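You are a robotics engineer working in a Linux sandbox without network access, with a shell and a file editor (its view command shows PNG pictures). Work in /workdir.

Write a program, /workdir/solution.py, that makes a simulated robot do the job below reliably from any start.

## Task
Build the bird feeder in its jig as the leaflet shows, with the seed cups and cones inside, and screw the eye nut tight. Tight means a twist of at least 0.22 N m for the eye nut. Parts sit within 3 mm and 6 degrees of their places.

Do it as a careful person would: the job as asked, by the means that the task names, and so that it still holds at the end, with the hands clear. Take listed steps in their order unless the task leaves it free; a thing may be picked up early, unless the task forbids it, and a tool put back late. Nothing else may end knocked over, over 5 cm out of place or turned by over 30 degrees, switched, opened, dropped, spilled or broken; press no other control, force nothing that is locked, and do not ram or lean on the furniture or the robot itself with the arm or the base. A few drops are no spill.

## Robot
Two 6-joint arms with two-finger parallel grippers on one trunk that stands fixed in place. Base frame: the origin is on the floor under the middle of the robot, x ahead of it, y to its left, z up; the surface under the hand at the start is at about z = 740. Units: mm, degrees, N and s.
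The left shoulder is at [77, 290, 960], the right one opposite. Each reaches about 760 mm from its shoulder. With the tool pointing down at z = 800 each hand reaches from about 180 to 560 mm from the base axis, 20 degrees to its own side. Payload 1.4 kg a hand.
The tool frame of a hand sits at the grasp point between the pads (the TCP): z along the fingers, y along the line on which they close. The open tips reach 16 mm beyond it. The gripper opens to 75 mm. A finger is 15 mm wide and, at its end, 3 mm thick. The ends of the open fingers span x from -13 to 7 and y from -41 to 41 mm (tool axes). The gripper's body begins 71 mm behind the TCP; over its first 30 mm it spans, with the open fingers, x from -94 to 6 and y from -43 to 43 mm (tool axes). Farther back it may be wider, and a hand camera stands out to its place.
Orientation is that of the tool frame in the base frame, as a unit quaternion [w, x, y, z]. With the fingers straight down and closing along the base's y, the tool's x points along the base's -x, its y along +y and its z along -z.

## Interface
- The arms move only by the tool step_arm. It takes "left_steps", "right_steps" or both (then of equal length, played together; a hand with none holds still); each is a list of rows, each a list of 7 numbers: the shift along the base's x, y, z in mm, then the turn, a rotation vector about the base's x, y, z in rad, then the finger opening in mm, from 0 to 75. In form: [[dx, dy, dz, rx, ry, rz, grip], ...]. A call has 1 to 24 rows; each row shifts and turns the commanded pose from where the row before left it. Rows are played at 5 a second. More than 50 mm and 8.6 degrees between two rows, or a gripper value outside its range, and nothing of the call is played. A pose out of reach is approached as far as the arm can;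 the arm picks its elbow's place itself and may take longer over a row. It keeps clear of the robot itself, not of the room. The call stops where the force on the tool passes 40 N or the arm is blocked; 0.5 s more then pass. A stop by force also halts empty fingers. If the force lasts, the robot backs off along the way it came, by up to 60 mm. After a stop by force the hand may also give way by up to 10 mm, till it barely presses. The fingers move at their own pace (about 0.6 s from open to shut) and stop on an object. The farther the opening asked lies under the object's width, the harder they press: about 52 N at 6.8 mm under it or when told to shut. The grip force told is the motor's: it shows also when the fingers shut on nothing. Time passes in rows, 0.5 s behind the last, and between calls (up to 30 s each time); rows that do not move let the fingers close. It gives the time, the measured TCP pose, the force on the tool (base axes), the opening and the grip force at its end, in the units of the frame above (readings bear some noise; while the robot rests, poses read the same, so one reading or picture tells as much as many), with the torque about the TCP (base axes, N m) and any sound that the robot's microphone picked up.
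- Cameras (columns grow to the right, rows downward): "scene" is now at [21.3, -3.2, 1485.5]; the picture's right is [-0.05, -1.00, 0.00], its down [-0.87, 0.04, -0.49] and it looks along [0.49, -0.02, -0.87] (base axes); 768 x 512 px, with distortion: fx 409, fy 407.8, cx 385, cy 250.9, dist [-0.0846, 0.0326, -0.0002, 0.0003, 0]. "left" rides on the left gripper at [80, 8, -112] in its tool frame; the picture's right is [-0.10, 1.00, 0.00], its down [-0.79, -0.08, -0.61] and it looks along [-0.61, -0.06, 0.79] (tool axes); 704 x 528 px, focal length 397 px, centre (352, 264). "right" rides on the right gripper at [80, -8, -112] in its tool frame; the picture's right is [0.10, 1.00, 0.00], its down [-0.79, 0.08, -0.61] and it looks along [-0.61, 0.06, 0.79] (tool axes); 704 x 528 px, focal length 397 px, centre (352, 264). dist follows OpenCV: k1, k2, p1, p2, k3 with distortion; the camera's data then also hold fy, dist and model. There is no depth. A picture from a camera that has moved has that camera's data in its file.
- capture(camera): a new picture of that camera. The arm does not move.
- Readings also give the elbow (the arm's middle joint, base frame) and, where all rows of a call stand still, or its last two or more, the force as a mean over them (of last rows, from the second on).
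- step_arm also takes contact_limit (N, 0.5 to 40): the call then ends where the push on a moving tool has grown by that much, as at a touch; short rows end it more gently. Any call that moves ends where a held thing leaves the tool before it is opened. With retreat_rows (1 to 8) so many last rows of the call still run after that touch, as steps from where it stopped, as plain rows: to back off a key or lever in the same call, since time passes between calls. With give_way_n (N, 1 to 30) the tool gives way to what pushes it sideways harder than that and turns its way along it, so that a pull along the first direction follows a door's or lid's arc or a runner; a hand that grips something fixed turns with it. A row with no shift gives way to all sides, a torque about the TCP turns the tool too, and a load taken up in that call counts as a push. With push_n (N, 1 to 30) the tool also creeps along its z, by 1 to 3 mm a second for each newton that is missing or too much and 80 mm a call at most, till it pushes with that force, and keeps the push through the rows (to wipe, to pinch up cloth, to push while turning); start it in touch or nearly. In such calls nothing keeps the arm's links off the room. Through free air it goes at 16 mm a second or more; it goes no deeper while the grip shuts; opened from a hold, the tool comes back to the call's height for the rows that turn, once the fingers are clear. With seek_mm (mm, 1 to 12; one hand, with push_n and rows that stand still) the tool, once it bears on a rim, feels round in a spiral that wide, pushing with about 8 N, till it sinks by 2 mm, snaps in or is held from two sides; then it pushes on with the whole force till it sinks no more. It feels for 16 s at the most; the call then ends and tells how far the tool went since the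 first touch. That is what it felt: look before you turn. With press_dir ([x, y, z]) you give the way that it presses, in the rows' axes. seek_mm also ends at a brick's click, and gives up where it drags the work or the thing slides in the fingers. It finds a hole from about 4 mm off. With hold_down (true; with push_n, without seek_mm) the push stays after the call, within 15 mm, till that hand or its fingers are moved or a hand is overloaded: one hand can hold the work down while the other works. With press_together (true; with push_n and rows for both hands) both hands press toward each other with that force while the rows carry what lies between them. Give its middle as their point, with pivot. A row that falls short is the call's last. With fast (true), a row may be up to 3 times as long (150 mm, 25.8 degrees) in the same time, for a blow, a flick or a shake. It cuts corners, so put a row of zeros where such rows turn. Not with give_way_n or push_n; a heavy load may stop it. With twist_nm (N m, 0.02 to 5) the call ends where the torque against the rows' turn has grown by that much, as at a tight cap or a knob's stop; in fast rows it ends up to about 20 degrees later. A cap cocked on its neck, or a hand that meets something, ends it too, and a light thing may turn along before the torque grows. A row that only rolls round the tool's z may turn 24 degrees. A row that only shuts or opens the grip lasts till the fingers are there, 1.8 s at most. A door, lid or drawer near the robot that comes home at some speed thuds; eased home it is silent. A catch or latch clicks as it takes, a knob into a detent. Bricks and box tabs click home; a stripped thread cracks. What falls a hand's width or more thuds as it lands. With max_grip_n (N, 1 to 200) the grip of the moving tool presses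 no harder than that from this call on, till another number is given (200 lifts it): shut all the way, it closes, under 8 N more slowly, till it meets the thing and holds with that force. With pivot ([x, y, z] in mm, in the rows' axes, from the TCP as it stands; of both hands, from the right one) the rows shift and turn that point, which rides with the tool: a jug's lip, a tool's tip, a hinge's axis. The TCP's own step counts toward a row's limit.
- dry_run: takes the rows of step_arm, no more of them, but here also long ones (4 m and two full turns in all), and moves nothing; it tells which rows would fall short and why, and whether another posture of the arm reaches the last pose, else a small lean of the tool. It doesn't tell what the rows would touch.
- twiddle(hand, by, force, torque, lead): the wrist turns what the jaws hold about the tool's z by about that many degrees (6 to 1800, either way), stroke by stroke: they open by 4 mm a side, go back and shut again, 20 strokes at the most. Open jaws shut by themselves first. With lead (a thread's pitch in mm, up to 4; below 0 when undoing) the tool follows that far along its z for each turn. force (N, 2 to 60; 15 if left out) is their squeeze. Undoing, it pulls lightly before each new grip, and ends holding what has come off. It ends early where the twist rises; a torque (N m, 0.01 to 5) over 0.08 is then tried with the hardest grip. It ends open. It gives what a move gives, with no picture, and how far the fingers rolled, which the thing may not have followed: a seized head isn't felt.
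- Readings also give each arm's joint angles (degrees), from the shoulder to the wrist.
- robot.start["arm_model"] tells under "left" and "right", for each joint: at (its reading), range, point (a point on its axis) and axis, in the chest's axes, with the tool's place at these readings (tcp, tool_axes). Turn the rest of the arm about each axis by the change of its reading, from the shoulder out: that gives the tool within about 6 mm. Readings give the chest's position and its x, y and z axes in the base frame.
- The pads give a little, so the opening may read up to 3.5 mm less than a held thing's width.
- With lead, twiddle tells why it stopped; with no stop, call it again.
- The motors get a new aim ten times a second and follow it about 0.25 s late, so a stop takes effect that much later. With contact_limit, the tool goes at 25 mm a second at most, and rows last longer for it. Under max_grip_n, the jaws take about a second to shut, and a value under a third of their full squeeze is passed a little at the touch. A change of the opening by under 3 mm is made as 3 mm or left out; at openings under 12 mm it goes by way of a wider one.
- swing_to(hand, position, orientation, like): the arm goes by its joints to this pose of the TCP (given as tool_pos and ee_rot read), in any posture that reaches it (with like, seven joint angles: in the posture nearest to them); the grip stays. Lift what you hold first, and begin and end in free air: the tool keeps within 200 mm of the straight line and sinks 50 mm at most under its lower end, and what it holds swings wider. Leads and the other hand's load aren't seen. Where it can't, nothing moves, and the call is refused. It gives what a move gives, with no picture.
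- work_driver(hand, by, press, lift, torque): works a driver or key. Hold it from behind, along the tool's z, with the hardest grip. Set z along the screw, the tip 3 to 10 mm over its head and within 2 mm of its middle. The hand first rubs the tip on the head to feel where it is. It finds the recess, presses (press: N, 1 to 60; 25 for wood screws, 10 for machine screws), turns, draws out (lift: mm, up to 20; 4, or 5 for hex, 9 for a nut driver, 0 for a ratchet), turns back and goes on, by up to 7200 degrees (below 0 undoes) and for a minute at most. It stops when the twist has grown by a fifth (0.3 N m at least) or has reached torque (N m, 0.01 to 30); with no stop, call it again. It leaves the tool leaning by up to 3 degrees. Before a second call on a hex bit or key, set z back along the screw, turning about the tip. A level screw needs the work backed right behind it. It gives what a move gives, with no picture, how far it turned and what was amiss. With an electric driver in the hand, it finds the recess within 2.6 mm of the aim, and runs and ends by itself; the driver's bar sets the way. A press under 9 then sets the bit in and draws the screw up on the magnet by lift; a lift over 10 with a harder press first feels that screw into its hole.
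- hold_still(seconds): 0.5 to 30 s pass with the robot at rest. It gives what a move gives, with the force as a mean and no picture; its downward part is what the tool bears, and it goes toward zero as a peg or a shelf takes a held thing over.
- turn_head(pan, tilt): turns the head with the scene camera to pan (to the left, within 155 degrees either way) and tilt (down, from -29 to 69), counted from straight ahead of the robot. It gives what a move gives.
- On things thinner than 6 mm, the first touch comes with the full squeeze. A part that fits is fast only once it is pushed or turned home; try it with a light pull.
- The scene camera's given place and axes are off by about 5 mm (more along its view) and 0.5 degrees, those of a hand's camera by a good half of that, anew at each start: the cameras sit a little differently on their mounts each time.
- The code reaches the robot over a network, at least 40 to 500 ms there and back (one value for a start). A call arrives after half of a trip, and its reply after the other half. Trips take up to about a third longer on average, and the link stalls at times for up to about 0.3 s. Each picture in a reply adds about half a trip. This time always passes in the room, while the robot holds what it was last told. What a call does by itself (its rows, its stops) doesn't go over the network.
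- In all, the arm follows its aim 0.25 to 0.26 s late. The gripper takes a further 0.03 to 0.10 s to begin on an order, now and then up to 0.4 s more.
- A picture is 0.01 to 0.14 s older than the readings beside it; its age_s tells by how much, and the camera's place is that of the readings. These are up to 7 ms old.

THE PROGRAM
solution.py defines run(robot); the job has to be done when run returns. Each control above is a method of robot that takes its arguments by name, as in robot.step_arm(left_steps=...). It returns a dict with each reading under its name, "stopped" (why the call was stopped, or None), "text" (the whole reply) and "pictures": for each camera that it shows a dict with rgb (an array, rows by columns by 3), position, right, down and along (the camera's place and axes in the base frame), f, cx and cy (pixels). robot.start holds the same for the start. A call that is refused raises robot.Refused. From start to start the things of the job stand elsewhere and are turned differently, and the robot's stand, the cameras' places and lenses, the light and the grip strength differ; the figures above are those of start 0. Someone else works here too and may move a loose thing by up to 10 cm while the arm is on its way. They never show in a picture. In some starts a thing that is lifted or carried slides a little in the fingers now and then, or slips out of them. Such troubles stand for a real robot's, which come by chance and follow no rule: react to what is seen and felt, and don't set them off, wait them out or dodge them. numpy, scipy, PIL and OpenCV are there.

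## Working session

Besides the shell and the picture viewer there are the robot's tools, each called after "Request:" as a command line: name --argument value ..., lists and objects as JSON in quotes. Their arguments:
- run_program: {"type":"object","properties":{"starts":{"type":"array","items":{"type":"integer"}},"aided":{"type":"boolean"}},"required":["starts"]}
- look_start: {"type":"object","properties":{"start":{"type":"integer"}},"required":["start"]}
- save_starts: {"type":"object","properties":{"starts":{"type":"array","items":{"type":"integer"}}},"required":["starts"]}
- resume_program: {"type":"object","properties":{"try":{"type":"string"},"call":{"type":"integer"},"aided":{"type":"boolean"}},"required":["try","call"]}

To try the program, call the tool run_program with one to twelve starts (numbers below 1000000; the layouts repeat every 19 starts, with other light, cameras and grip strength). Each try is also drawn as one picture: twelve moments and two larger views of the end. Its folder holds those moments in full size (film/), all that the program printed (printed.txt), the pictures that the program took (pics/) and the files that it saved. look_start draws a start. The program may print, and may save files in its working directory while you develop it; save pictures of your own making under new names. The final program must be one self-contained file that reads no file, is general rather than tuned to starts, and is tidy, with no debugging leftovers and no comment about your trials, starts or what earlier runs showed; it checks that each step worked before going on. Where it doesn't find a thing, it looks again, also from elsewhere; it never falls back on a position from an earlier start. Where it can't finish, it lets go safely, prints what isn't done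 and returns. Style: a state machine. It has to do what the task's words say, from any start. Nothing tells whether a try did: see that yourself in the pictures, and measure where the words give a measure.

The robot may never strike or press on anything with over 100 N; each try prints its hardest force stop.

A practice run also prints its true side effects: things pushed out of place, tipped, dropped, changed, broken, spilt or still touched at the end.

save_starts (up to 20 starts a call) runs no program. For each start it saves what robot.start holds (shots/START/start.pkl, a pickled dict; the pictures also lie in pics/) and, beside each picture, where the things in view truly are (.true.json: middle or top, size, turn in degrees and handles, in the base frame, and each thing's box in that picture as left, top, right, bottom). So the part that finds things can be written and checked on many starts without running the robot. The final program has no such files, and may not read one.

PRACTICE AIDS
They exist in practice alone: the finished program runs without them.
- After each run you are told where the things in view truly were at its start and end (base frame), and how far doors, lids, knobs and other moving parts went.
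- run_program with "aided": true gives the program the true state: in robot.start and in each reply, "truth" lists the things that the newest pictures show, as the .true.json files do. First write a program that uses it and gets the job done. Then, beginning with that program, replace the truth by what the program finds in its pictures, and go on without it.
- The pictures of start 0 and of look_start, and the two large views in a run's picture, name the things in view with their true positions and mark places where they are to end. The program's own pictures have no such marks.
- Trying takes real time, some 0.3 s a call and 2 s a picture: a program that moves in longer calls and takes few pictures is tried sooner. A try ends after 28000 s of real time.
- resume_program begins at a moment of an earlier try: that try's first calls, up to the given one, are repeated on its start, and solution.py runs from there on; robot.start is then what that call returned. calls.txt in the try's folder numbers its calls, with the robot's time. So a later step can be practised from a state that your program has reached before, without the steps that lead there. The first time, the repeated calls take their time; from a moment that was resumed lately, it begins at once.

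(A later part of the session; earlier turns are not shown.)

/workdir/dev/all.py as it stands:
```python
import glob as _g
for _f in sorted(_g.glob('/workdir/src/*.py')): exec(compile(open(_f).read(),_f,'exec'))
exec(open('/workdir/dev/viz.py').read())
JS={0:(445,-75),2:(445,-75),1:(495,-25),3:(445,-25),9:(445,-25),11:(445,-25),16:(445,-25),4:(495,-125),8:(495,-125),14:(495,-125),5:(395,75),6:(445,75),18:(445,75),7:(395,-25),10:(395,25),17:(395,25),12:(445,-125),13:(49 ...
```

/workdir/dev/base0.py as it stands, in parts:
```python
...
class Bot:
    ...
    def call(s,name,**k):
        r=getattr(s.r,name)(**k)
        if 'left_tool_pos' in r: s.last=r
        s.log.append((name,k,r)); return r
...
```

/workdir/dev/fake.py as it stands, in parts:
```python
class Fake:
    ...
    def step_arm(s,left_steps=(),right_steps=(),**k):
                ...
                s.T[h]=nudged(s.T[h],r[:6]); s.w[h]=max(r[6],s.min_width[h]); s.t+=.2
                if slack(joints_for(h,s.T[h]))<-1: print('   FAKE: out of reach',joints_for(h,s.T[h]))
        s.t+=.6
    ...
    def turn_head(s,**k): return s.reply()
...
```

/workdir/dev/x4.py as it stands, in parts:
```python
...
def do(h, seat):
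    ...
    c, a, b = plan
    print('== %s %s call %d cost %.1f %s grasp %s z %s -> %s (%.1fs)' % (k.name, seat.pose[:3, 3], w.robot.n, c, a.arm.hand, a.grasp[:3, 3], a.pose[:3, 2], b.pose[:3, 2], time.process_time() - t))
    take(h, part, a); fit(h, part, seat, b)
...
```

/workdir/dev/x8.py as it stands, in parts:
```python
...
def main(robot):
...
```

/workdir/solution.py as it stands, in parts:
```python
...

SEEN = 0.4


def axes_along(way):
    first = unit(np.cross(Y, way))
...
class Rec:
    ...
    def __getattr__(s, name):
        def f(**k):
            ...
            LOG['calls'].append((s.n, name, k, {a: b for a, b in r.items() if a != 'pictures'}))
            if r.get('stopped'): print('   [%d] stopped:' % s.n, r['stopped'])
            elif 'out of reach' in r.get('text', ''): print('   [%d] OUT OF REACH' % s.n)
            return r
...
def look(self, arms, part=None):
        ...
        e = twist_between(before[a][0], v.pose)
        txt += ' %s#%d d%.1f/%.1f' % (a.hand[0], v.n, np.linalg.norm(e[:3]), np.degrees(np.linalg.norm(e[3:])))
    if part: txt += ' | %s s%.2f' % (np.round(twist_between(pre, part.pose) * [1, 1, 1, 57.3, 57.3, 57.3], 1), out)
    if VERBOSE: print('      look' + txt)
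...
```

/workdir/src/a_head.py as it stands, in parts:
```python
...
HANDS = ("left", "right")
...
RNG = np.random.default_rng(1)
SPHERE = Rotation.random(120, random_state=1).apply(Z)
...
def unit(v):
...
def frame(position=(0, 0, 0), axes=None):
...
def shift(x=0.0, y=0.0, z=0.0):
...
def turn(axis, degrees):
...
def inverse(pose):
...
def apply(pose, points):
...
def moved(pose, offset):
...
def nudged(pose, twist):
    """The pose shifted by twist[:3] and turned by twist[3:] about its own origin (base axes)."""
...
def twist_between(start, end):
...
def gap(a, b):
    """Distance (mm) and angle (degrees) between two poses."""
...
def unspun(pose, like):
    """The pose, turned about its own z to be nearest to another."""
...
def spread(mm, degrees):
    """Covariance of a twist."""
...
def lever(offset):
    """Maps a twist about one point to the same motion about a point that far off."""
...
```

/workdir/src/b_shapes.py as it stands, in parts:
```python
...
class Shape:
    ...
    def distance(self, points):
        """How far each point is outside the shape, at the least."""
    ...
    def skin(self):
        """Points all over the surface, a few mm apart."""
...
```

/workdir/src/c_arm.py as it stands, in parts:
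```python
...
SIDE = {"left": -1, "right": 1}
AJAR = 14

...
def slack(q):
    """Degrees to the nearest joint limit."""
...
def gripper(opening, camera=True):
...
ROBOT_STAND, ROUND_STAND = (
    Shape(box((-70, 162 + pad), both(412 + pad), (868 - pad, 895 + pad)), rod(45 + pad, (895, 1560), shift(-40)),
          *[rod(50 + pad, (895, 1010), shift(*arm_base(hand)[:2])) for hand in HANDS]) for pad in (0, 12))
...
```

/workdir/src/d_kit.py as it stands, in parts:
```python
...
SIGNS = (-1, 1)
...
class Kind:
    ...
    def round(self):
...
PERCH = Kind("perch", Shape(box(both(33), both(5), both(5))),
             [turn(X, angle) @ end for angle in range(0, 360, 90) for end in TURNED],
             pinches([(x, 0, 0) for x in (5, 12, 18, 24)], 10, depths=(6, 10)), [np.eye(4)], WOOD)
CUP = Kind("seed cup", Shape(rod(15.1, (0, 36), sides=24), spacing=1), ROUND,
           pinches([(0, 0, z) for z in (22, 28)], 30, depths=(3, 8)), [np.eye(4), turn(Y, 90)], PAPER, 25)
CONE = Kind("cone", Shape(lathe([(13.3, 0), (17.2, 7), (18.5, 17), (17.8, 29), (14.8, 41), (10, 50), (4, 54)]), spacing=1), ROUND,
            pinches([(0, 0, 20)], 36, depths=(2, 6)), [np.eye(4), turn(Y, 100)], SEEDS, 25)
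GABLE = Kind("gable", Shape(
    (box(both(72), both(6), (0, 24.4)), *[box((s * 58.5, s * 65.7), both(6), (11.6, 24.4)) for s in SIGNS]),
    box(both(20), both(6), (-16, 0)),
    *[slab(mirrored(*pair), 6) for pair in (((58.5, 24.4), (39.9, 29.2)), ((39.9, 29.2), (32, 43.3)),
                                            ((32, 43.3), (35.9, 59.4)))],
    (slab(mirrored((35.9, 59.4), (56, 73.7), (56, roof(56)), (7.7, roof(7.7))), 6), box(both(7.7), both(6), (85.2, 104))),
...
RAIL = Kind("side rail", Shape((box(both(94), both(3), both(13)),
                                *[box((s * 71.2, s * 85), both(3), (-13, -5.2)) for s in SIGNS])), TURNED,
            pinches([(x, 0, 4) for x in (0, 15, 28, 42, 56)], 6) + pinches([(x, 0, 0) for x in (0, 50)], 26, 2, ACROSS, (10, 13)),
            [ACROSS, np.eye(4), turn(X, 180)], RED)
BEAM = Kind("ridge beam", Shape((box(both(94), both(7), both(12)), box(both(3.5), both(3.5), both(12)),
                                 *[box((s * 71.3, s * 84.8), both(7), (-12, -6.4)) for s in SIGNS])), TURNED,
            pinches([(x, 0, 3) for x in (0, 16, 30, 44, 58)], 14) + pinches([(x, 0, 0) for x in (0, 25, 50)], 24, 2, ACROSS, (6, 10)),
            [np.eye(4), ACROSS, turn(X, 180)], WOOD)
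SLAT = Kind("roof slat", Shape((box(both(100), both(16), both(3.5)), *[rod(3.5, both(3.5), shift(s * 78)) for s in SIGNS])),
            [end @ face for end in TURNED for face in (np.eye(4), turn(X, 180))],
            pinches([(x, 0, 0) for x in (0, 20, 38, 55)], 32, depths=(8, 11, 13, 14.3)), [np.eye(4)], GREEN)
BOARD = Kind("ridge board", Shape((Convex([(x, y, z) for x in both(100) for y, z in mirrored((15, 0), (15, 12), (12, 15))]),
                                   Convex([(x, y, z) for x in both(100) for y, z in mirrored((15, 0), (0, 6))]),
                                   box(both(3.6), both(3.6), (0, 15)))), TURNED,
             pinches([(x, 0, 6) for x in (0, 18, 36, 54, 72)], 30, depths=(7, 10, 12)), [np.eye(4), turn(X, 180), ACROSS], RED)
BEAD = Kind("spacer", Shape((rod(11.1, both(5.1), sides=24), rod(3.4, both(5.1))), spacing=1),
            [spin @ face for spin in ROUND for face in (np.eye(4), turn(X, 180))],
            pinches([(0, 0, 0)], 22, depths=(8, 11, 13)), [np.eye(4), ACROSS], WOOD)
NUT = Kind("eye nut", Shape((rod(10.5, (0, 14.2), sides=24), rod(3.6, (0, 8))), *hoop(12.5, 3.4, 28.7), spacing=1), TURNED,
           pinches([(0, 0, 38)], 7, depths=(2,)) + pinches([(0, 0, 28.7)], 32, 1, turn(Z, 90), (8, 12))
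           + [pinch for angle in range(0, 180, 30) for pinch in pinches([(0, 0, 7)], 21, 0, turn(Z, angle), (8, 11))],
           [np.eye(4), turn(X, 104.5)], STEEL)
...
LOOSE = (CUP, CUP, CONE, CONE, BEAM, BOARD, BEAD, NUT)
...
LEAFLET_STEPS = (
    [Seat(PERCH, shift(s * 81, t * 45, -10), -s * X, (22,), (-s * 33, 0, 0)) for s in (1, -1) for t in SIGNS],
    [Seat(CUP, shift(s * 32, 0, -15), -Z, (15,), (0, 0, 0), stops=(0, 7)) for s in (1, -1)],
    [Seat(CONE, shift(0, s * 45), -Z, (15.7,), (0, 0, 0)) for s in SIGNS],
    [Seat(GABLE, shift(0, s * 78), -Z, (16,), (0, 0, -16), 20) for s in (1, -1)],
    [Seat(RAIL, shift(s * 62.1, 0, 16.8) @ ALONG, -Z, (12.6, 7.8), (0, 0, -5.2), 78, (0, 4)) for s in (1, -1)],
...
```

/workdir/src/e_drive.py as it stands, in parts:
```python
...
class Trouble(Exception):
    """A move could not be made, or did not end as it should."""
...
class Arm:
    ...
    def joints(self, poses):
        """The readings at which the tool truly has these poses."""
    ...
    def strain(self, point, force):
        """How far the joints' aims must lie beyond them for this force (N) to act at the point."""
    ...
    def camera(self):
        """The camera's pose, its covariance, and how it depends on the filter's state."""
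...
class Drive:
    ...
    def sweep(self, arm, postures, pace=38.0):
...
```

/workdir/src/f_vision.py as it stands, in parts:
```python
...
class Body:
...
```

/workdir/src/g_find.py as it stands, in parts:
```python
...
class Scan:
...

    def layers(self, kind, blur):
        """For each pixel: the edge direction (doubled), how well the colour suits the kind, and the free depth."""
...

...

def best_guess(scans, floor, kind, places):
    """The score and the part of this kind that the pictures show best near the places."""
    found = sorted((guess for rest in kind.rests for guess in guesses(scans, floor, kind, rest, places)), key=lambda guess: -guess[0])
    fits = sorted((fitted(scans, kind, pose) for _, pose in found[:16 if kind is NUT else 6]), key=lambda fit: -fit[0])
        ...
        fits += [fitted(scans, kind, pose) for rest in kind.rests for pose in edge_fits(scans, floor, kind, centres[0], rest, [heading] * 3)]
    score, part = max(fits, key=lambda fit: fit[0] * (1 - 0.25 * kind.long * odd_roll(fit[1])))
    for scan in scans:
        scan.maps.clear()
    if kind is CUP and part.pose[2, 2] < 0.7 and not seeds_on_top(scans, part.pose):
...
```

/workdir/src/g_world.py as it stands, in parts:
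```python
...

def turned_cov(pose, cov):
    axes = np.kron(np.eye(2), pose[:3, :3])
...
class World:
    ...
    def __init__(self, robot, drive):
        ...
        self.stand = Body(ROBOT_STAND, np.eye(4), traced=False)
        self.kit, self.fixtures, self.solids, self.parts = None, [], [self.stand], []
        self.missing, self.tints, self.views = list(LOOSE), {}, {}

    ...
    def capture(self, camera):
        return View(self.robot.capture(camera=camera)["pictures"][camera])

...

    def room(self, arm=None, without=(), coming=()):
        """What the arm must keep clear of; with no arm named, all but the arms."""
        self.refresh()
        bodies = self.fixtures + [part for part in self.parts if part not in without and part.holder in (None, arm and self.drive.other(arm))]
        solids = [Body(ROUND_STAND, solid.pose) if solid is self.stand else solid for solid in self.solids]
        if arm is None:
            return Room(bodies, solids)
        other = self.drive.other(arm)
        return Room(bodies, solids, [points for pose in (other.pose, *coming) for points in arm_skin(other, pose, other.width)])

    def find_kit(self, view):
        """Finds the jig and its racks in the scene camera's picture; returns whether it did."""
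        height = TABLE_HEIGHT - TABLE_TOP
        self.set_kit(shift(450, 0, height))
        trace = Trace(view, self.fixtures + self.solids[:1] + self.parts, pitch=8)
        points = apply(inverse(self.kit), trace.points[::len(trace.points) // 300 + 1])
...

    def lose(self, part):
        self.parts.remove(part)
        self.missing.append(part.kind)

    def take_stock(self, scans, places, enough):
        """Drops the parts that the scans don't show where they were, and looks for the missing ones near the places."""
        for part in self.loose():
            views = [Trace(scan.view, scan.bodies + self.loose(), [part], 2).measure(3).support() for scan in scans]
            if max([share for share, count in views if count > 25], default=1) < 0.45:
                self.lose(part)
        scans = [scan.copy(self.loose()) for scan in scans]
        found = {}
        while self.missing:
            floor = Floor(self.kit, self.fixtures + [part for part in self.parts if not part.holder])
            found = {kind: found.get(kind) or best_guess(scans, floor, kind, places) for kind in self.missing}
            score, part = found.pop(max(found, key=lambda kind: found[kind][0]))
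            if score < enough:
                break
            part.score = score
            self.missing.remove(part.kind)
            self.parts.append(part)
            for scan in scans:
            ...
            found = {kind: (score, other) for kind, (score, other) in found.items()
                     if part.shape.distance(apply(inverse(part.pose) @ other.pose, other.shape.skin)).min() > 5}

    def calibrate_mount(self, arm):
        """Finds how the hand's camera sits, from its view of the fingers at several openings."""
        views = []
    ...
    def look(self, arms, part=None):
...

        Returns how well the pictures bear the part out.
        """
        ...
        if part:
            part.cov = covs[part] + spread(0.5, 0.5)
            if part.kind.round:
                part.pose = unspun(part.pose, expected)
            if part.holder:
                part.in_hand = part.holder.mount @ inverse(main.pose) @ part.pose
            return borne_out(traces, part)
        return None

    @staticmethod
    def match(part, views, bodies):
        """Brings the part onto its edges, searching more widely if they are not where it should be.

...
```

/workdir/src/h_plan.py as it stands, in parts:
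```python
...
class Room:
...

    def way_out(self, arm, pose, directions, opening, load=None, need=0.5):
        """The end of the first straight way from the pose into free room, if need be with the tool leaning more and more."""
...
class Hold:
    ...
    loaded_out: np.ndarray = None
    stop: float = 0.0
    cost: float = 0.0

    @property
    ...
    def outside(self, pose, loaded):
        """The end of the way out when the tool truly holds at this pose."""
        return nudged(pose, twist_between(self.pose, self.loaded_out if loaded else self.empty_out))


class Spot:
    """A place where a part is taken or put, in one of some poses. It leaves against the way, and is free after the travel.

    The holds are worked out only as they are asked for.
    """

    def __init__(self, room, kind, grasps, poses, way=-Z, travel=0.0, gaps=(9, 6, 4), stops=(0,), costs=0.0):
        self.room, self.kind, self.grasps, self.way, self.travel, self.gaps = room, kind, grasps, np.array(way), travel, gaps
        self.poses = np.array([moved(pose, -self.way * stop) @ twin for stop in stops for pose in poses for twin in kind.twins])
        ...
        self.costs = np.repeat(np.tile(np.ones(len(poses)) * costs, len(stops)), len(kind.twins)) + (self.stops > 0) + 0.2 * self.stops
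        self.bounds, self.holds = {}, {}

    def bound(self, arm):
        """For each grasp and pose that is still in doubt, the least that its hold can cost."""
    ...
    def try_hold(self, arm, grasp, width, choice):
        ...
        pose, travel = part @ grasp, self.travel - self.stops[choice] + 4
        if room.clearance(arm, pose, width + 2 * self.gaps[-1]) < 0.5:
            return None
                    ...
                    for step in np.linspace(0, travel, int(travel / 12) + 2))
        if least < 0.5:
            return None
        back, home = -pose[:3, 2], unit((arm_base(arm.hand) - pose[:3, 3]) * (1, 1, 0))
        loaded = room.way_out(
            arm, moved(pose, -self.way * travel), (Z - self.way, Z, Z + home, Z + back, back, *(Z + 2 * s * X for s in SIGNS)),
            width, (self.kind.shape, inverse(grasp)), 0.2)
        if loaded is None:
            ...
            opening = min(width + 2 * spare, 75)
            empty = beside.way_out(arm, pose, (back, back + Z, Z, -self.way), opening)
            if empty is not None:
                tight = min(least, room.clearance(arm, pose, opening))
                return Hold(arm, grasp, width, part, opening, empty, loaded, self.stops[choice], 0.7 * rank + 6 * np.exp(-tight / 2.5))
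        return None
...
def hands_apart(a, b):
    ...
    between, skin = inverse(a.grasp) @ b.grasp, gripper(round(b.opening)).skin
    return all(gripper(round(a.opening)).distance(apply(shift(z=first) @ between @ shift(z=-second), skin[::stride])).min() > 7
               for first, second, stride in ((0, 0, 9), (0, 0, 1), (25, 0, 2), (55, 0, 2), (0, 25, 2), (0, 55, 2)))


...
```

```bash
cd /workdir && python3 - <<'E'
def sub(f,a,b):
    s=open(f).read(); assert s.count(a)==1,(f,a,s.count(a)); open(f,'w').write(s.replace(a,b))
f='src/h_plan.py'
sub(f,'''    stop: float = 0.0
    cost: float = 0.0
''','''    corner: np.ndarray = None
    stop: float = 0.0
    cost: float = 0.0
''')
sub(f,'''if loaded else self.empty_out))
''','''if loaded else self.empty_out))

    def nearness(self, shape, body):
        """How near the hand, or the part of this shape in it, comes to the body on the ways to this hold."""
        points, hand = apply(body.pose, body.shape.skin), (gripper(round(self.opening)), np.eye(4))
        load = (shape, inverse(self.grasp))
        return min(solid.distance(apply(inverse(nudged(a, twist_between(a, b) * share) @ place), points)).min()
                   for a, b, solids in ((self.pose, self.empty_out, [hand]), (self.pose, self.corner, [hand, load]),
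                                        (self.corner, self.loaded_out, [hand, load]))
                   for share in np.linspace(0, 1, 5) for solid, place in solids)
''')
sub(f,'''        self.bounds, self.holds = {}, {}

    def bound''','''        self.need = 0.5 if len(grasps[0]) > 1 else -0.7
        self.bounds, self.holds = {}, {}

    def bound''')
sub(f,'''    The holds are worked out only as they are asked for.
''','''    The holds are worked out only as they are asked for. A grasp that is the only one may graze what is near.
''')
sub(f,'self.gaps[-1]) < 0.5:','self.gaps[-1]) < self.need:')
sub(f,'if least < 0.5:','if least < self.need:')
sub(f,'''        loaded = room.way_out(
            arm, moved(pose, -self.way * travel), (Z - self.way, Z, Z + home, Z + back, back, *(Z + 2 * s * X for s in SIGNS)),
            width, (self.kind.shape, inverse(grasp)), 0.2)''','''        corner = moved(pose, -self.way * travel)
        loaded = room.way_out(arm, corner, (Z - self.way, Z, Z + home, Z + back, back, *(Z + 2 * s * X for s in SIGNS)),
                              width, (self.kind.shape, inverse(grasp)), self.need - 0.3)''')
sub(f,'(back, back + Z, Z, -self.way), opening)','(back, back + Z, Z, -self.way), opening, None, self.need)')
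sub(f,'''                return Hold(arm, grasp, width, part, opening, empty, loaded, self.stops[choice], 0.7 * rank + 6 * np.exp(-tight / 2.5))''',
'''                cost = 0.7 * rank + 6 * np.exp(-tight / 2.5)
                return Hold(arm, grasp, width, part, opening, empty, loaded, corner, self.stops[choice], cost)''')
sub(f,'opening, load=None, need=0.5):','opening, load, need):')
sub(f,'''    return all(gripper(round(a.opening)).distance(apply(shift(z=first) @ between @ shift(z=-second), skin[::stride])).min() > 7
''','''    return all(gripper(round(a.opening)).distance(apply(shift(z=first) @ between @ shift(z=-second), skin[::stride])).min()
               > 7 + (first + second) / 5
''')
f='src/g_world.py'
sub(f,'''        self.missing, self.tints, self.views = list(LOOSE), {}, {}''','''        self.missing, self.lost, self.tints, self.views = list(LOOSE), [], {}, {}''')
sub(f,'''    def room(self, arm=None, without=(), coming=()):
        """What the arm must keep clear of; with no arm named, all but the arms."""
        self.refresh()
        bodies = self.fixtures + [part for part in self.parts if part not in without and part.holder in (None, arm and self.drive.other(arm))]
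        solids = [Body(ROUND_STAND, solid.pose) if solid is self.stand else solid for solid in self.solids]
        if arm is None:
            return Room(bodies, solids)
        other = self.drive.other(arm)
        return Room(bodies, solids, [points for pose in (other.pose, *coming) for points in arm_skin(other, pose, other.width)])
''','''    def room(self, arm=None, without=(), coming=()):
        """What the arm must keep clear of; with no arm named, all but the arms. Parts that lie about get a margin."""
        self.refresh()
        other = arm and self.drive.other(arm)
        parts = [part for part in self.parts if part not in without and part.holder in (None, other)]
        solids = [Body(ROUND_STAND, solid.pose) if solid is self.stand else solid for solid in self.solids]
        extra = [apply(part.pose, part.shape.skin + self.margin * RNG.permutation(np.resize(SPHERE, part.shape.skin.shape)))
                 for part in parts if part in self.strays()]
        if other:
            extra += [points for pose in (other.pose, *coming) for points in arm_skin(other, pose, other.width)]
        return Room(self.fixtures + parts, solids, extra)

    def floor(self, without=(), besides=()):
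        return Floor(self.kit, self.fixtures + [part for part in self.parts if not part.holder and part not in without] + list(besides))
''')
sub(f,'''        self.kit, self.fixtures, self.solids, self.parts = None, [], [self.stand], []
''','''        self.kit, self.fixtures, self.solids, self.parts, self.margin = None, [], [self.stand], [], 3.0
''')
sub(f,'''    def lose(self, part):
        self.parts.remove(part)
        self.missing.append(part.kind)

    def take_stock(self, scans, places, enough):
        """Drops the parts that the scans don't show where they were, and looks for the missing ones near the places."""
        for part in self.loose():
            views = [Trace(scan.view, scan.bodies + self.loose(), [part], 2).measure(3).support() for scan in scans]
            if max([share for share, count in views if count > 25], default=1) < 0.45:
                self.lose(part)
        scans = [scan.copy(self.loose()) for scan in scans]
        found = {}
        while self.missing:
            floor = Floor(self.kit, self.fixtures + [part for part in self.parts if not part.holder])
            found = {kind: found.get(kind) or best_guess(scans, floor, kind, places) for kind in self.missing}
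            score, part = found.pop(max(found, key=lambda kind: found[kind][0]))
            if score < enough:
                break
            part.score = score
            self.missing.remove(part.kind)
''','''    def strays(self):
        """The loose parts that are not in their racks."""
        return [part for part in self.loose() if not part.traced]

    def lose(self, part):
        part.holder = None
        self.parts.remove(part)
        self.missing.append(part.kind)
        self.lost.append(part)

    def confirm(self, scans):
        """Drops the loose parts that the scans don't show where they were."""
        for part in self.loose():
            views = [Trace(scan.view, scan.bodies + self.loose(), [part], 2).measure(3).support() for scan in scans]
            if max([share for share, count in views if count > 25], default=1) < 0.45:
                self.lose(part)

    def take_stock(self, scans, places, enough=1.5):
        """Looks for the missing parts near the places; returns the best guess that was too weak, if any."""
        scans, found = [scan.copy(self.loose()) for scan in scans], {}
        while self.missing:
            floor = self.floor()
            found = {kind: found.get(kind) or best_guess(scans, floor, kind, places, self.lost) for kind in self.missing}
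            score, part = found.pop(max(found, key=lambda kind: found[kind][0]))
            if score < enough:
                return part if score > 0.4 * enough else None
            self.missing.remove(part.kind)
''')
sub(f,'''other.shape.skin)).min() > 5}
''','''other.shape.skin)).min() > 5}
        self.lost = []
        return None
''')
sub(f,'''            part.cov = covs[part] + spread(0.5, 0.5)
            if part.kind.round:
                part.pose = unspun(part.pose, expected)
            if part.holder:
                part.in_hand = part.holder.mount @ inverse(main.pose) @ part.pose
            return borne_out(traces, part)
        return None
''','''            part.cov = covs[part] + spread(0.5, 0.5)
            self.support = borne_out(traces, part)
            if self.support < SEEN:
                part.pose = expected
                return False
            if part.kind.round:
                part.pose = unspun(part.pose, expected)
            if part.holder:
                part.in_hand = part.holder.mount @ inverse(main.pose) @ part.pose
        return True
''')
sub(f,'Returns how well the pictures bear the part out.','Returns whether the pictures bear the part out.')
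sub(f,'''def turned_cov(''','''SEEN = 0.4


def turned_cov(''')
f='src/g_find.py'
sub(f,'''def best_guess(scans, floor, kind, places):
    """The score and the part of this kind that the pictures show best near the places."""
''','''def refound(scans, lost):
    """The score and the part that the pictures show best near where one was last known to be."""
    body = Body(lost.shape, lost.pose)
    traces = [Trace(scan.view, [*scan.bodies, body], [body], 2) for scan in scans]
    score, part = fitted(scans, lost.kind, nudged(lost.pose, search(traces, [body], lost.pose[:3, 3], spread(5, 5))))
    part.travel, part.way = lost.travel, lost.way
    return score, part


def best_guess(scans, floor, kind, places, lost):
    """The score and the part of this kind that the pictures show best, near the places or near one that was lost."""
''')
sub(f,'''    score, part = max(fits, key=lambda fit: fit[0] * (1 - 0.25 * kind.long * odd_roll(fit[1])))
''','''    score, part = max(fits, key=lambda fit: fit[0] * (1 - 0.25 * kind.long * odd_roll(fit[1])))
    score, part = max([(score, part)] + [refound(scans, each) for each in lost if each.kind is kind], key=lambda fit: fit[0])
''')
sub(f,'''    def layers(self, kind, blur):''','''    def sharpness(self, points):
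        """In how many pixels a square millimetre shows at each of the points."""
        pixels, depth = self.view.project(points), np.linalg.norm(points - self.view.pose[:3, 3], axis=1)
        column, row = pixels.astype(int).clip(0, self.view.size - 1).T
        return self.view.inside(pixels, 15) * (depth < self.depth[row, column] + 4) * (self.view.focal[0] / depth) ** 2

    def layers(self, kind, blur):''')
E
cat > src/i_hands.py <<'E'


# ---------------------------------------------------------------- the hands' moves

def axes_along(way):
    first = unit(np.cross(Y, way))
    return np.array([first, np.cross(way, first), way]).T


class Hands:
    """Moves that keep clear of what the world holds."""

    def __init__(self, drive, world):
        self.drive, self.world = drive, world
        self.exits = {arm: [] for arm in drive.arms}

    def held(self, arm):
        return next((part for part in self.world.parts if part.holder is arm), None)

    def load(self, arm):
        part = self.held(arm)
        return part and (part.shape, part.in_hand)

    def try_go(self, arm, pose):
        room, load = self.world.room(arm), self.load(arm)
        postures = room.clearance(arm, pose, arm.width, load) >= 2 and route(room, arm, arm.joints(pose), arm.width, load)
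        if postures:
            self.drive.sweep(arm, postures)
        return bool(postures)

    def park(self, arm):
        poses = [frame((280, -450 * SIDE[arm.hand], height), np.diag([-1.0, 1.0, -1.0])) for height in (1010, 1060)]
        return any(gap(arm.pose, pose)[0] < 20 or self.try_go(arm, pose) for pose in poses)

    def go(self, arm, pose, *coming):
        """Brings the tool to the pose; the other arm makes room for that and for the poses that are to come."""
        other = self.drive.other(arm)
        crowded = Room([], (), arm_skin(other, other.pose, other.width))
        if min(crowded.clearance(arm, goal, 75, self.load(arm)) for goal in (pose, *coming)) < FREE or not self.try_go(arm, pose):
            self.park(other)
            if not self.try_go(arm, pose):
                raise Trouble("no way was found for the arm")

    def watch(self, arm, points, side, ignore=(), coming=(), **span):
        """Puts the hand where its camera sees most of the points, best along the side; returns whether it is there."""
        target = points.mean(0)
        poses = np.vstack([viewpoints(arm, target, **span), arm.pose[None]])
        cameras, q = poses @ arm.mount, arm.joints(poses)
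        sight = target - cameras[:, :3, 3]
        bound = (1.5 * (1 - abs(unit(sight) @ side)) ** 2 + np.linalg.norm(sight, axis=1) / 200 + np.exp(-slack(q) / 8)
                 + np.linalg.norm(q - arm.q, axis=1) / 300 + RNG.random(len(q)) * 0.1)
        bound[-1] -= 0.4
        room = self.world.room(arm, coming=coming)
        hiders = [body for body in self.world.bodies()[:-2] if body not in ignore]
        other = self.drive.other(arm)
        hiders.append(Body(gripper(round(other.width)), coming[-1] if coming else other.pose))
        costs = np.full(len(poses), np.inf)
        for k in np.argsort(bound):
            if bound[k] > costs.min() or np.isfinite(costs).sum() > 60:
                break
            if room.clearance(arm, poses[k], arm.width) >= FREE:
                local = apply(inverse(cameras[k]), points)
                seen = in_sight(cameras[k, :3, 3], points, hiders + [Body(gripper(round(arm.width), False), poses[k])])
                seen &= (abs(local[:, :2]) < local[:, 2:] * (0.85, 0.63)).all(1)
                costs[k] = bound[k] - 2 * np.log(seen.mean() + 1e-3)
        return any(k == len(poses) - 1 or self.try_go(arm, poses[k]) for k in np.argsort(costs)[:3] if costs[k] < 9)

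    def see(self, arms, part):
        if part.holder and part.holder.width < EMPTY:
            raise Trouble(f"the {part.kind.name} has slipped out")
        if not self.world.look(arms, part):
            raise Trouble(f"the {part.kind.name} is not seen where it should be")

    def leave(self, arm):
        """Goes back out of a tight place the way that was noted for it."""
        while self.exits[arm]:
            self.drive.line(arm, *self.exits[arm], pace=7)
            self.exits[arm] = []

    def grasp(self, part, hold):
        """Brings the open fingers round the part and shuts them; returns False if it lies too far off for this hold."""
        drive, arm, giver = self.drive, hold.arm, part.holder
        grasp = hold.grasp if giver else inverse(part.pose) @ hold.pose
        back, eyes = twist_between(hold.pose, hold.empty_out), [arm, giver] if giver else [arm]
        if not giver:
            self.go(arm, hold.empty_out, hold.pose)
            part.cov = part.cov + (spread(1, 0.5) if part.traced else resting_doubt(part.kind, part.pose))
        elif not self.try_go(arm, hold.empty_out):
            raise Trouble("no way was found for the second hand")
        drive.set_grip(arm, hold.opening)
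        self.see(eyes, part)
        goal = part.pose @ grasp
        mm, degrees = gap(goal, hold.pose)
        if mm > 3 or degrees > 3:
            room = self.world.room(None, [part])
            if mm > 15 or degrees > 15 or min(room.clearance(arm, nudged(goal, back * k / 4), hold.opening) for k in range(5)) < 0:
                return False
        self.exits[arm] = [nudged(goal, back)]
        drive.line(arm, nudged(goal, back), nudged(goal, back * 6 / np.linalg.norm(back[:3])), contact_limit=15)
        self.see(eyes, part)
        drive.glide(arm, part.pose @ grasp, 4)
        drive.relax(arm)
        offset = lever(-inverse(grasp)[:3, 3]) @ twist_between(inverse(grasp), inverse(arm.pose) @ part.pose)
        drive.set_grip(arm, 0, max_grip_n=part.kind.squeeze)
        note("shut", offset * [1, 1, 1, 57, 57, 57], arm.width, hold.width, arm.force)
        if not max(hold.width - 5, EMPTY) < arm.width < hold.width + 3:
            drive.set_grip(arm, hold.opening)
            raise Trouble(f"the fingers missed the {part.kind.name}")
        part.holder, part.width, part.traced = arm, arm.width, False
        part.in_hand = nudged(np.eye(4), offset * (1, 0, 1, 0, 1, 0)) @ inverse(grasp)
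        part.play = lever(part.in_hand[:3, 3]) @ spread((2, 0.5, 2), (1.2, 3, 1.2)) @ lever(part.in_hand[:3, 3]).T
        self.exits[arm] = []
        return True

    def lift(self, part, hold):
        arm = part.holder
        self.exits[arm] = [nudged(arm.pose, twist_between(hold.pose, hold.corner)), hold.outside(arm.pose, True)]
        part.travel, part.way = 0.0, -Z
        self.leave(arm)
        self.see([arm], part)

    def let_go(self, part, hold):
        """Opens the fingers round a part that rests or is held by the other hand, and draws the hand back."""
        arm = hold.arm
        self.drive.relax(arm)
        self.world.refresh()
        if part.holder is arm:
            part.holder, part.cov = None, spread(1.5, 1.5)
        self.exits[arm] = [hold.outside(arm.pose, False)]
        self.drive.set_grip(arm, hold.opening)
        self.leave(arm)

    def hand_over(self, part, giver, taker):
        self.go(giver.arm, giver.pose)
        if self.grasp(part, taker):
            self.let_go(part, giver)
            self.see([taker.arm, giver.arm], part)
        idle = self.drive.other(part.holder)
        self.drive.set_grip(idle, AJAR)
        self.park(idle)

    def bring(self, part, hold, way):
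        """Carries a held part to just before its place; returns the arms whose cameras see it there."""
        arm, other = hold.arm, self.drive.other(hold.arm)
        self.go(arm, hold.loaded_out, hold.pose)
        before = hold.corner @ part.in_hand
        side = unit(np.cross(way, (arm.pose @ arm.mount)[:3, 3] - before[:3, 3]))
        watched = self.watch(other, apply(before, part.shape.skin[::5]), side, [part], (hold.pose, hold.corner))
        return [arm, other] if watched else [arm]

    def set_down(self, part, hold):
        arm = hold.arm
        self.go(arm, hold.loaded_out, hold.pose)
        self.exits[arm] = [arm.pose]
        for height in (12, 4):
            self.world.look([arm], part)
            self.drive.line(arm, moved(hold.part, height * Z) @ inverse(part.in_hand), contact_limit=15)
        self.drive.glide(arm, moved(hold.part, -2 * Z) @ inverse(part.in_hand), 5)
        self.let_go(part, hold)
        part.cov = resting_doubt(part.kind, part.pose)
        self.see([arm], part)
        self.drive.set_grip(arm, AJAR)


class Fitting:
    """Leads a part into its seat, and measures how far it is from home."""

    def __init__(self, hands, part, seat, hold, eyes):
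        self.hands, self.drive, self.world = hands, hands.drive, hands.world
        self.part, self.seat, self.hold, self.eyes, self.arm = part, seat, hold, eyes, hold.arm
        self.way = self.world.kit[:3, :3] @ seat.way
        self.home = moved(hold.part, self.way * hold.stop)
        self.nose = apply(self.world.kit @ seat.pose, np.array(seat.nose, float))
        self.feet = self.nose + np.outer(SIGNS, (self.world.kit @ seat.pose)[:3, 0]) * seat.reach

    def tool(self, short, offset=np.zeros(6)):
        """The tool's pose with the part that far short of home, and off by a twist about its nose."""
        pose = nudged(self.home, lever(self.home[:3, 3] - self.nose) @ offset)
        return moved(pose, -self.way * short) @ inverse(self.part.in_hand)

    def errors(self):
        """For the two feet, how far they are from home: across the way twice, and along it."""
        self.world.refresh()
        return (apply(self.part.pose @ inverse(self.home), self.feet) - self.feet) @ axes_along(self.way)

    def short(self):
        return -self.errors()[:, 2].min()

    def aside(self, size):
        """A random twist that moves the feet across the way by about so many mm."""
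        draw = RNG.standard_normal(3) * size
        return np.r_[axes_along(self.way)[:, :2] @ draw[:2], self.way * draw[2] / max(1.5 * self.seat.reach, 50)]

    def enter(self, gate):
        """Gets the part past a gate; where it meets the rim instead, it is lifted and tried a little aside."""
        depth = max(gate - 5, self.hold.stop - 1)
        for attempt in range(14):
            offset = self.aside(min(0.25 * attempt, 1.4))
            if attempt:
                self.drive.settle(self.arm, self.tool(gate + 3), 3)
            self.hands.see(self.eyes, self.part)
            for _ in range(3):
                self.drive.settle(self.arm, self.tool(gate + 2.5, offset), int(abs(self.short() - gate - 2.5) / 3) + 2)
                self.tell("hover")
                if gap(self.arm.pose, self.tool(gate + 2.5, offset))[0] < 1.3:
                    break
            self.drive.glide(self.arm, self.tool(depth, offset), 8)
            self.tell("down ")
            if self.short() < gate - 1.5:
                self.hands.see(self.eyes, self.part)
                self.tell("seen ")
                if self.short() < gate - 2.2:
                    return
        raise Trouble(f"the {self.part.kind.name} did not go in")

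    def advance(self, goal, beyond=0.0):
        """Leads the part on till it is that far short of home; the less it moves, the more it is pushed and jiggled."""
        push = 0.0
        while push < 15 and self.short() > goal + 1.2:
            short = self.short()
            step = min(short - goal + beyond, 3 if push else 14)
            self.drive.glide(self.arm, self.tool(short - step, self.aside(push / 12)), int(step / 2) + 2,
                             self.arm.strain(self.nose - self.way * short, self.way * push))
            self.tell("push %.0f" % push)
            if short - self.short() < 0.5 * min(step, short - goal):
                push += 3 + push / 4
        if push:
            self.drive.glide(self.arm, self.tool(self.short()))

    def run(self):
        arm, seat, stop = self.arm, self.seat, self.hold.stop
        before = self.tool(seat.travel + 5 + 0.03 * seat.reach)
        self.hands.exits[arm] = [before, arm.pose]
        self.drive.line(arm, before, contact_limit=15)
        for gate in seat.gates:
            if gate < seat.travel:
                self.advance(gate + 4)
            if gate > stop and self.short() > gate - 2.2:
                self.enter(gate)
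        self.advance(stop, 0.0 if stop else 1.5)

    def seated(self):
        """Whether the part, once it is let go, is seen in its seat; it is then noted there."""
        part, place = self.part, self.world.kit @ self.seat.pose
        self.home = min((place @ twin for twin in part.kind.twins), key=lambda pose: gap(pose, part.pose)[1])
        if part.kind.round:
            self.home = unspun(self.home, part.pose)
        self.tell("END  ")
        middles = [apply(pose, part.shape.centre) for pose in (part.pose, self.home)]
        if self.short() > 2.4 or np.linalg.norm(middles[0] - middles[1]) > 3.2 or gap(part.pose, self.home)[1] > 6:
            return False
        part.seat, part.pose, part.traced = self.seat, self.home, part.kind is not CONE
        return True
E
sed -i 's/^AJAR = 14$/AJAR, EMPTY = 14, 1.5/' src/c_arm.py
cat > src/j_build.py <<'E'


# ---------------------------------------------------------------- the job

def survey_pose(target):
    x = 0.5 * target[0] + 110
    tilt = np.degrees(np.arctan2(target[0] - x + 95, 380)) - 20
    return shift(x, target[1], 980) @ turn(Y, 180 - tilt)


class Builder:
    """The state machine; each state does one thing and returns the next state."""

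    MOST_TROUBLES, MOST_ROUNDS = 8, 30

    def __init__(self, robot):
        self.robot = robot
        self.drive = Drive(robot)
        self.world = World(robot, self.drive)
        self.hands = Hands(self.drive, self.world)
        self.seat = self.part = self.leg = self.fitting = self.blocked = None
        self.scans, self.troubles, self.rounds = [], 0, 0

    def run(self, state):
        while state:
            try:
                state = state()
            except (Trouble, self.robot.Refused) as trouble:
                print(f"Trouble: {trouble}.")
                self.troubles += 1
                state = self.recover if self.troubles <= self.MOST_TROUBLES else None

    def open_seats(self):
        taken = [part.seat for part in self.world.parts]
        return [seat for step in LEAFLET_STEPS for seat in step if seat not in taken]

    # ---- finding things

    def wake(self):
        for arm in self.drive.arms:
            self.hands.park(arm)
        for pan, tilt in ((0, 60), (0, 52), (15, 60), (-15, 60), (0, 68)):
            if self.world.find_kit(self.world.capture("scene")):
                for arm in self.drive.arms:
                    self.world.calibrate_mount(arm)
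                return self.survey
            self.robot.turn_head(pan=pan, tilt=tilt)
        print("The jig was not found.")
        return None

    def table_places(self, step):
        places = apply(self.world.kit, np.array(list(itertools.product(range(-215, 160, step), range(-560, 560, step), [0]))))
        floor = self.world.floor()
        return np.c_[places[:, :2], floor.heights[floor.cells(places)] + 10]

    def scan_from(self, arm):
        self.world.look([arm])
        self.scans.append(self.world.scan(self.world.views[arm], arm.hand))

    def survey(self):
        """Looks over the whole table."""
        world, hands = self.world, self.hands
        for arm in self.drive.arms:
            hands.park(arm)
        view = world.capture("scene")
        view.cov = spread(8, 1.5)
        world.locate(view, world.bodies())
        self.scans = [world.scan(view, "scene")]
        for arm, x in itertools.product(self.drive.arms, (-110, 100)):
            if hands.try_go(arm, survey_pose(apply(world.kit, np.array([x, -SIDE[arm.hand] * 280, 0])))):
                self.scan_from(arm)
        world.confirm(self.scans)
        return self.search

    def search(self):
        """Looks for the missing parts in the pictures; then also from nearby, where one may be or least has been seen."""
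        world, places, visited = self.world, self.table_places(20), np.zeros((0, 3))
        for _ in range(10):
            guess = world.take_stock(self.scans, self.table_places(5))
            if not world.missing:
                break
            neighbours = np.linalg.norm(places[:, None, :2] - places[:, :2], axis=2) < 70
            unseen = neighbours @ np.exp(-2 * sum(scan.sharpness(places) for scan in self.scans))
            targets = [apply(guess.pose, guess.shape.centre)] * bool(guess) + list(places[np.argsort(-unseen)]) if guess \
                else places[np.argsort(-unseen)]
            target = next(each for each in targets if np.linalg.norm(visited - each, axis=1).min(initial=np.inf) > 60)
            visited = np.vstack([visited, target])
            for arm in self.drive.arms[::1 if target[1] > 0 else -1]:
                if self.hands.watch(arm, target + SPHERE[:40] * (30, 30, 4), Z, distances=(230, 300, 380)):
                    self.scan_from(arm)
                    break
        self.scans = []
        return self.choose

    # ---- planning

    def grasps(self, kind):
        """The grasps of a kind; after troubles their costs are blurred, so that another one gets its turn."""
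        poses, widths, costs = kind.grasps
        return [poses, widths, costs + 1.5 * self.troubles * RNG.random(len(costs))]

    def source(self, part, room):
        return Spot(room, part.kind, self.grasps(part.kind), [part.pose], part.way, part.travel)

    def target(self, room, grasps):
        seat, kit = self.seat, self.world.kit
        nose = shift(*seat.nose)
        poses = [kit @ seat.pose @ nose @ turn(X, -roll) @ inverse(nose) for roll in seat.rolls]
        return Spot(room, seat.kind, grasps, poses, kit[:3, :3] @ seat.way, seat.travel, (4, 2), seat.stops, 0.3 * np.array(seat.rolls))

    def free_places(self, part):
        """Where the part can be laid without being in the way of the perches or of the part that it has blocked."""
        kit = self.world.kit
        kept = [Body(PERCH.shape, kit @ moved(seat.pose, -40 * seat.way)) for seat in self.open_seats() if seat.kind is PERCH]
        places = self.world.floor([part], kept).free_places(part.kind, part.kind.rests, kit)
        return [(cost, pose) for cost, pose in places if not self.blocked or self.nearness(self.blocked, Body(part.shape, pose)) > 20]

    def nearness(self, leg, body):
        return min(hold.nearness(self.seat.kind.shape, body) for hold in (leg.first, leg.last))

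    def detour(self, part, source, room):
        """A first leg for a part that no hand can bring straight to its seat: to the other hand, or to the mat."""
        arms, target = self.drive.arms, self.target(room, self.grasps(part.kind))
        finders = (lambda: best_relay(arms, source, room, self.free_places(part), target),
                   lambda: best_handover(arms, source, room, target))
        return next(filter(None, (finder() for finder in finders[::-1 if part.kind.long else 1])), None)

    def choose(self):
        """Picks the next seat of the leaflet, and the part and hold that suit it best."""
        world, arms, seats = self.world, self.drive.arms, self.open_seats()
        if not seats:
            return None
        if seats[0] is not self.seat:
            self.seat, self.troubles, self.rounds = seats[0], 0, 0
        self.count_round()
        self.blocked, self.leg, world.margin = None, None, 3.0 / (1 + self.troubles)
        parts = [part for part in world.loose() if part.kind is self.seat.kind]
        parts = [part for part in parts if gap(part.pose, world.kit)[0] < 150 and not part.traced][:1] or parts
        if not parts:
            raise Trouble(f"no {self.seat.kind.name} is in sight")
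        target = self.target(world.room(None, parts if len(parts) == 1 else ()), self.grasps(self.seat.kind))
        for part in parts:
            leg = best_transfer(arms, self.source(part, world.room(None, [part])), target, self.leg.cost - 1 if self.leg else 22)
            if leg:
                self.part, self.leg = part, leg
        if self.leg:
            return self.take
        return lambda: self.make_way(parts)

    def make_way(self, parts):
        """Plans as if no other part lay about; if one is then in the way, it is put aside first."""
        world, arms, plans = self.world, self.drive.arms, []
        rooms = {part: world.room(None, [part, *world.strays()]) for part in parts}
        sources = {part: self.source(part, rooms[part]) for part in parts}
        for part in parts:
            plans.append((best_transfer(arms, sources[part], self.target(rooms[part], sources[part].grasps)), part))
        for part in parts:
            if not any(leg for leg, _ in plans):
                plans.append((self.detour(part, sources[part], rooms[part]), part))
        for part in parts:
            if not any(leg for leg, _ in plans):
                plans.append((best_relay(arms, sources[part], rooms[part], self.free_places(part)), part))
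        if not any(leg for leg, _ in plans):
            raise Trouble(f"no way was found to take a {self.seat.kind.name}")
        self.leg, self.part = min((plan for plan in plans if plan[0]), key=lambda plan: plan[0].cost)
        blockers = sorted((self.nearness(self.leg, other), k) for k, other in enumerate(world.strays()) if other is not self.part)
        blockers = [world.strays()[k] for nearness, k in blockers if nearness < 2 * world.margin + 1]
        self.blocked = self.leg if blockers else None
        for self.part in blockers:
            room = world.room(None, [self.part])
            self.leg = best_relay(arms, self.source(self.part, room), room, self.free_places(self.part))
            if self.leg:
                break
        if not self.leg:
            raise Trouble(f"the {self.part.kind.name} is in the way and can't be moved")
        return self.take

    def count_round(self):
        self.rounds += 1
        if self.rounds > self.MOST_ROUNDS:
            self.troubles = self.MOST_TROUBLES
            raise Trouble(f"the {self.seat.kind.name} gets no nearer to its seat")

    def carry(self):
        """Decides where the part in hand goes next, as it is truly held."""
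        self.count_round()
        part, arms = self.part, self.drive.arms
        room = self.world.room(None, [part])
        held, self.leg = InHand(part, arms), None
        if not self.blocked and self.troubles % 3 != 2:
            self.leg = best_transfer(arms, held, self.target(room, held.grasps), 40)
            if self.leg:
                return self.fit
            self.leg = self.detour(part, held, room)
        self.leg = self.leg or best_relay(arms, held, room, self.free_places(part))
        if not self.leg:
            raise Trouble(f"the {part.kind.name} can't be put anywhere as it is held")
        return self.hand_over if self.leg.taker else self.set_down

    # ---- doing

    def take(self):
        hold = self.leg.first
        if not self.hands.grasp(self.part, hold):
            self.drive.set_grip(hold.arm, AJAR)
            return self.choose
        self.hands.lift(self.part, hold)
        return self.carry

    def hand_over(self):
        self.hands.hand_over(self.part, self.leg.second, self.leg.taker)
        return self.carry

    def set_down(self):
        self.hands.set_down(self.part, self.leg.second)
        self.troubles += self.troubles % 3 == 2
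        return self.choose

    def fit(self):
        part, hold = self.part, self.leg.second
        eyes = self.hands.bring(part, hold, self.world.kit[:3, :3] @ self.seat.way)
        self.hands.see(eyes, part)
        if max(gap(hold.grasp, inverse(part.in_hand))) > 4:
            return self.carry
        self.fitting = Fitting(self.hands, part, self.seat, hold, eyes)
        self.fitting.run()
        part.travel, part.way = self.seat.travel, self.fitting.way
        self.hands.let_go(part, hold)
        return self.check

    def check(self):
        fitting = self.fitting
        self.hands.see(fitting.eyes, self.part)
        self.drive.set_grip(fitting.arm, AJAR)
        if not fitting.seated():
            raise Trouble(f"the {self.part.kind.name} is not quite in its seat")
        print(f"A {self.part.kind.name} is in.")
        return self.choose

    def recover(self):
        """Gets the hands into free air, and goes on from what they still hold."""
        for arm in self.drive.arms:
            part = self.hands.held(arm)
            if part and arm.width < EMPTY:
                self.world.lose(part)
            self.hands.leave(arm)
            if not self.hands.held(arm):
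                self.drive.set_grip(arm, AJAR)
        return self.carry if self.part and self.part.holder else self.survey
E
cat > dev/hook.py <<'E'


# ---- development only
import pickle, time, traceback, resource
np.set_printoptions(precision=2, suppress=True, linewidth=220)
LOG = {'calls': [], 'looks': [], 'snaps': {}}
WALL = {}
class Rec:
    def __init__(s, robot): s._r = robot; s.start = robot.start; s.Refused = robot.Refused; s.n = 0; s.last = robot.start
    def __getattr__(s, name):
        def f(**k):
            t = time.time(); r = getattr(s._r, name)(**k); s.n += 1; WALL[name] = WALL.get(name, 0) + time.time() - t
            if 'left_tool_pos' in r: s.last = r
            LOG['calls'].append((s.n, name, k, {a: b for a, b in r.items() if a != 'pictures'}))
            if r.get('stopped'): print('   [%d] stopped:' % s.n, r['stopped'])
            elif 'out of reach' in r.get('text', ''): print('   [%d] OUT OF REACH' % s.n)
            if 'heard:' in r.get('text', ''): print('   [%d] heard:' % s.n, r['text'].split('heard:')[1][:60].strip())
            return r
        return f
def note(*a): print('   ' + ' '.join(str(np.round(x, 1)) if isinstance(x, (np.ndarray, float)) else str(x) for x in a))
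def tell(self, tag):
    e = self.errors()
    note(tag, (e[0] if not self.seat.reach else e.ravel()), 'tilt', axes_along(self.way).T @ twist_between(self.home, self.part.pose)[3:] * 57.3, 'F', self.arm.force)
Fitting.tell = tell
_capture = World.capture
def capture(self, camera):
    v = _capture(self, camera); v.n = self.robot.n; v.camera = camera; return v
World.capture = capture
_look = World.look
VERBOSE = True
def look(self, arms, part=None):
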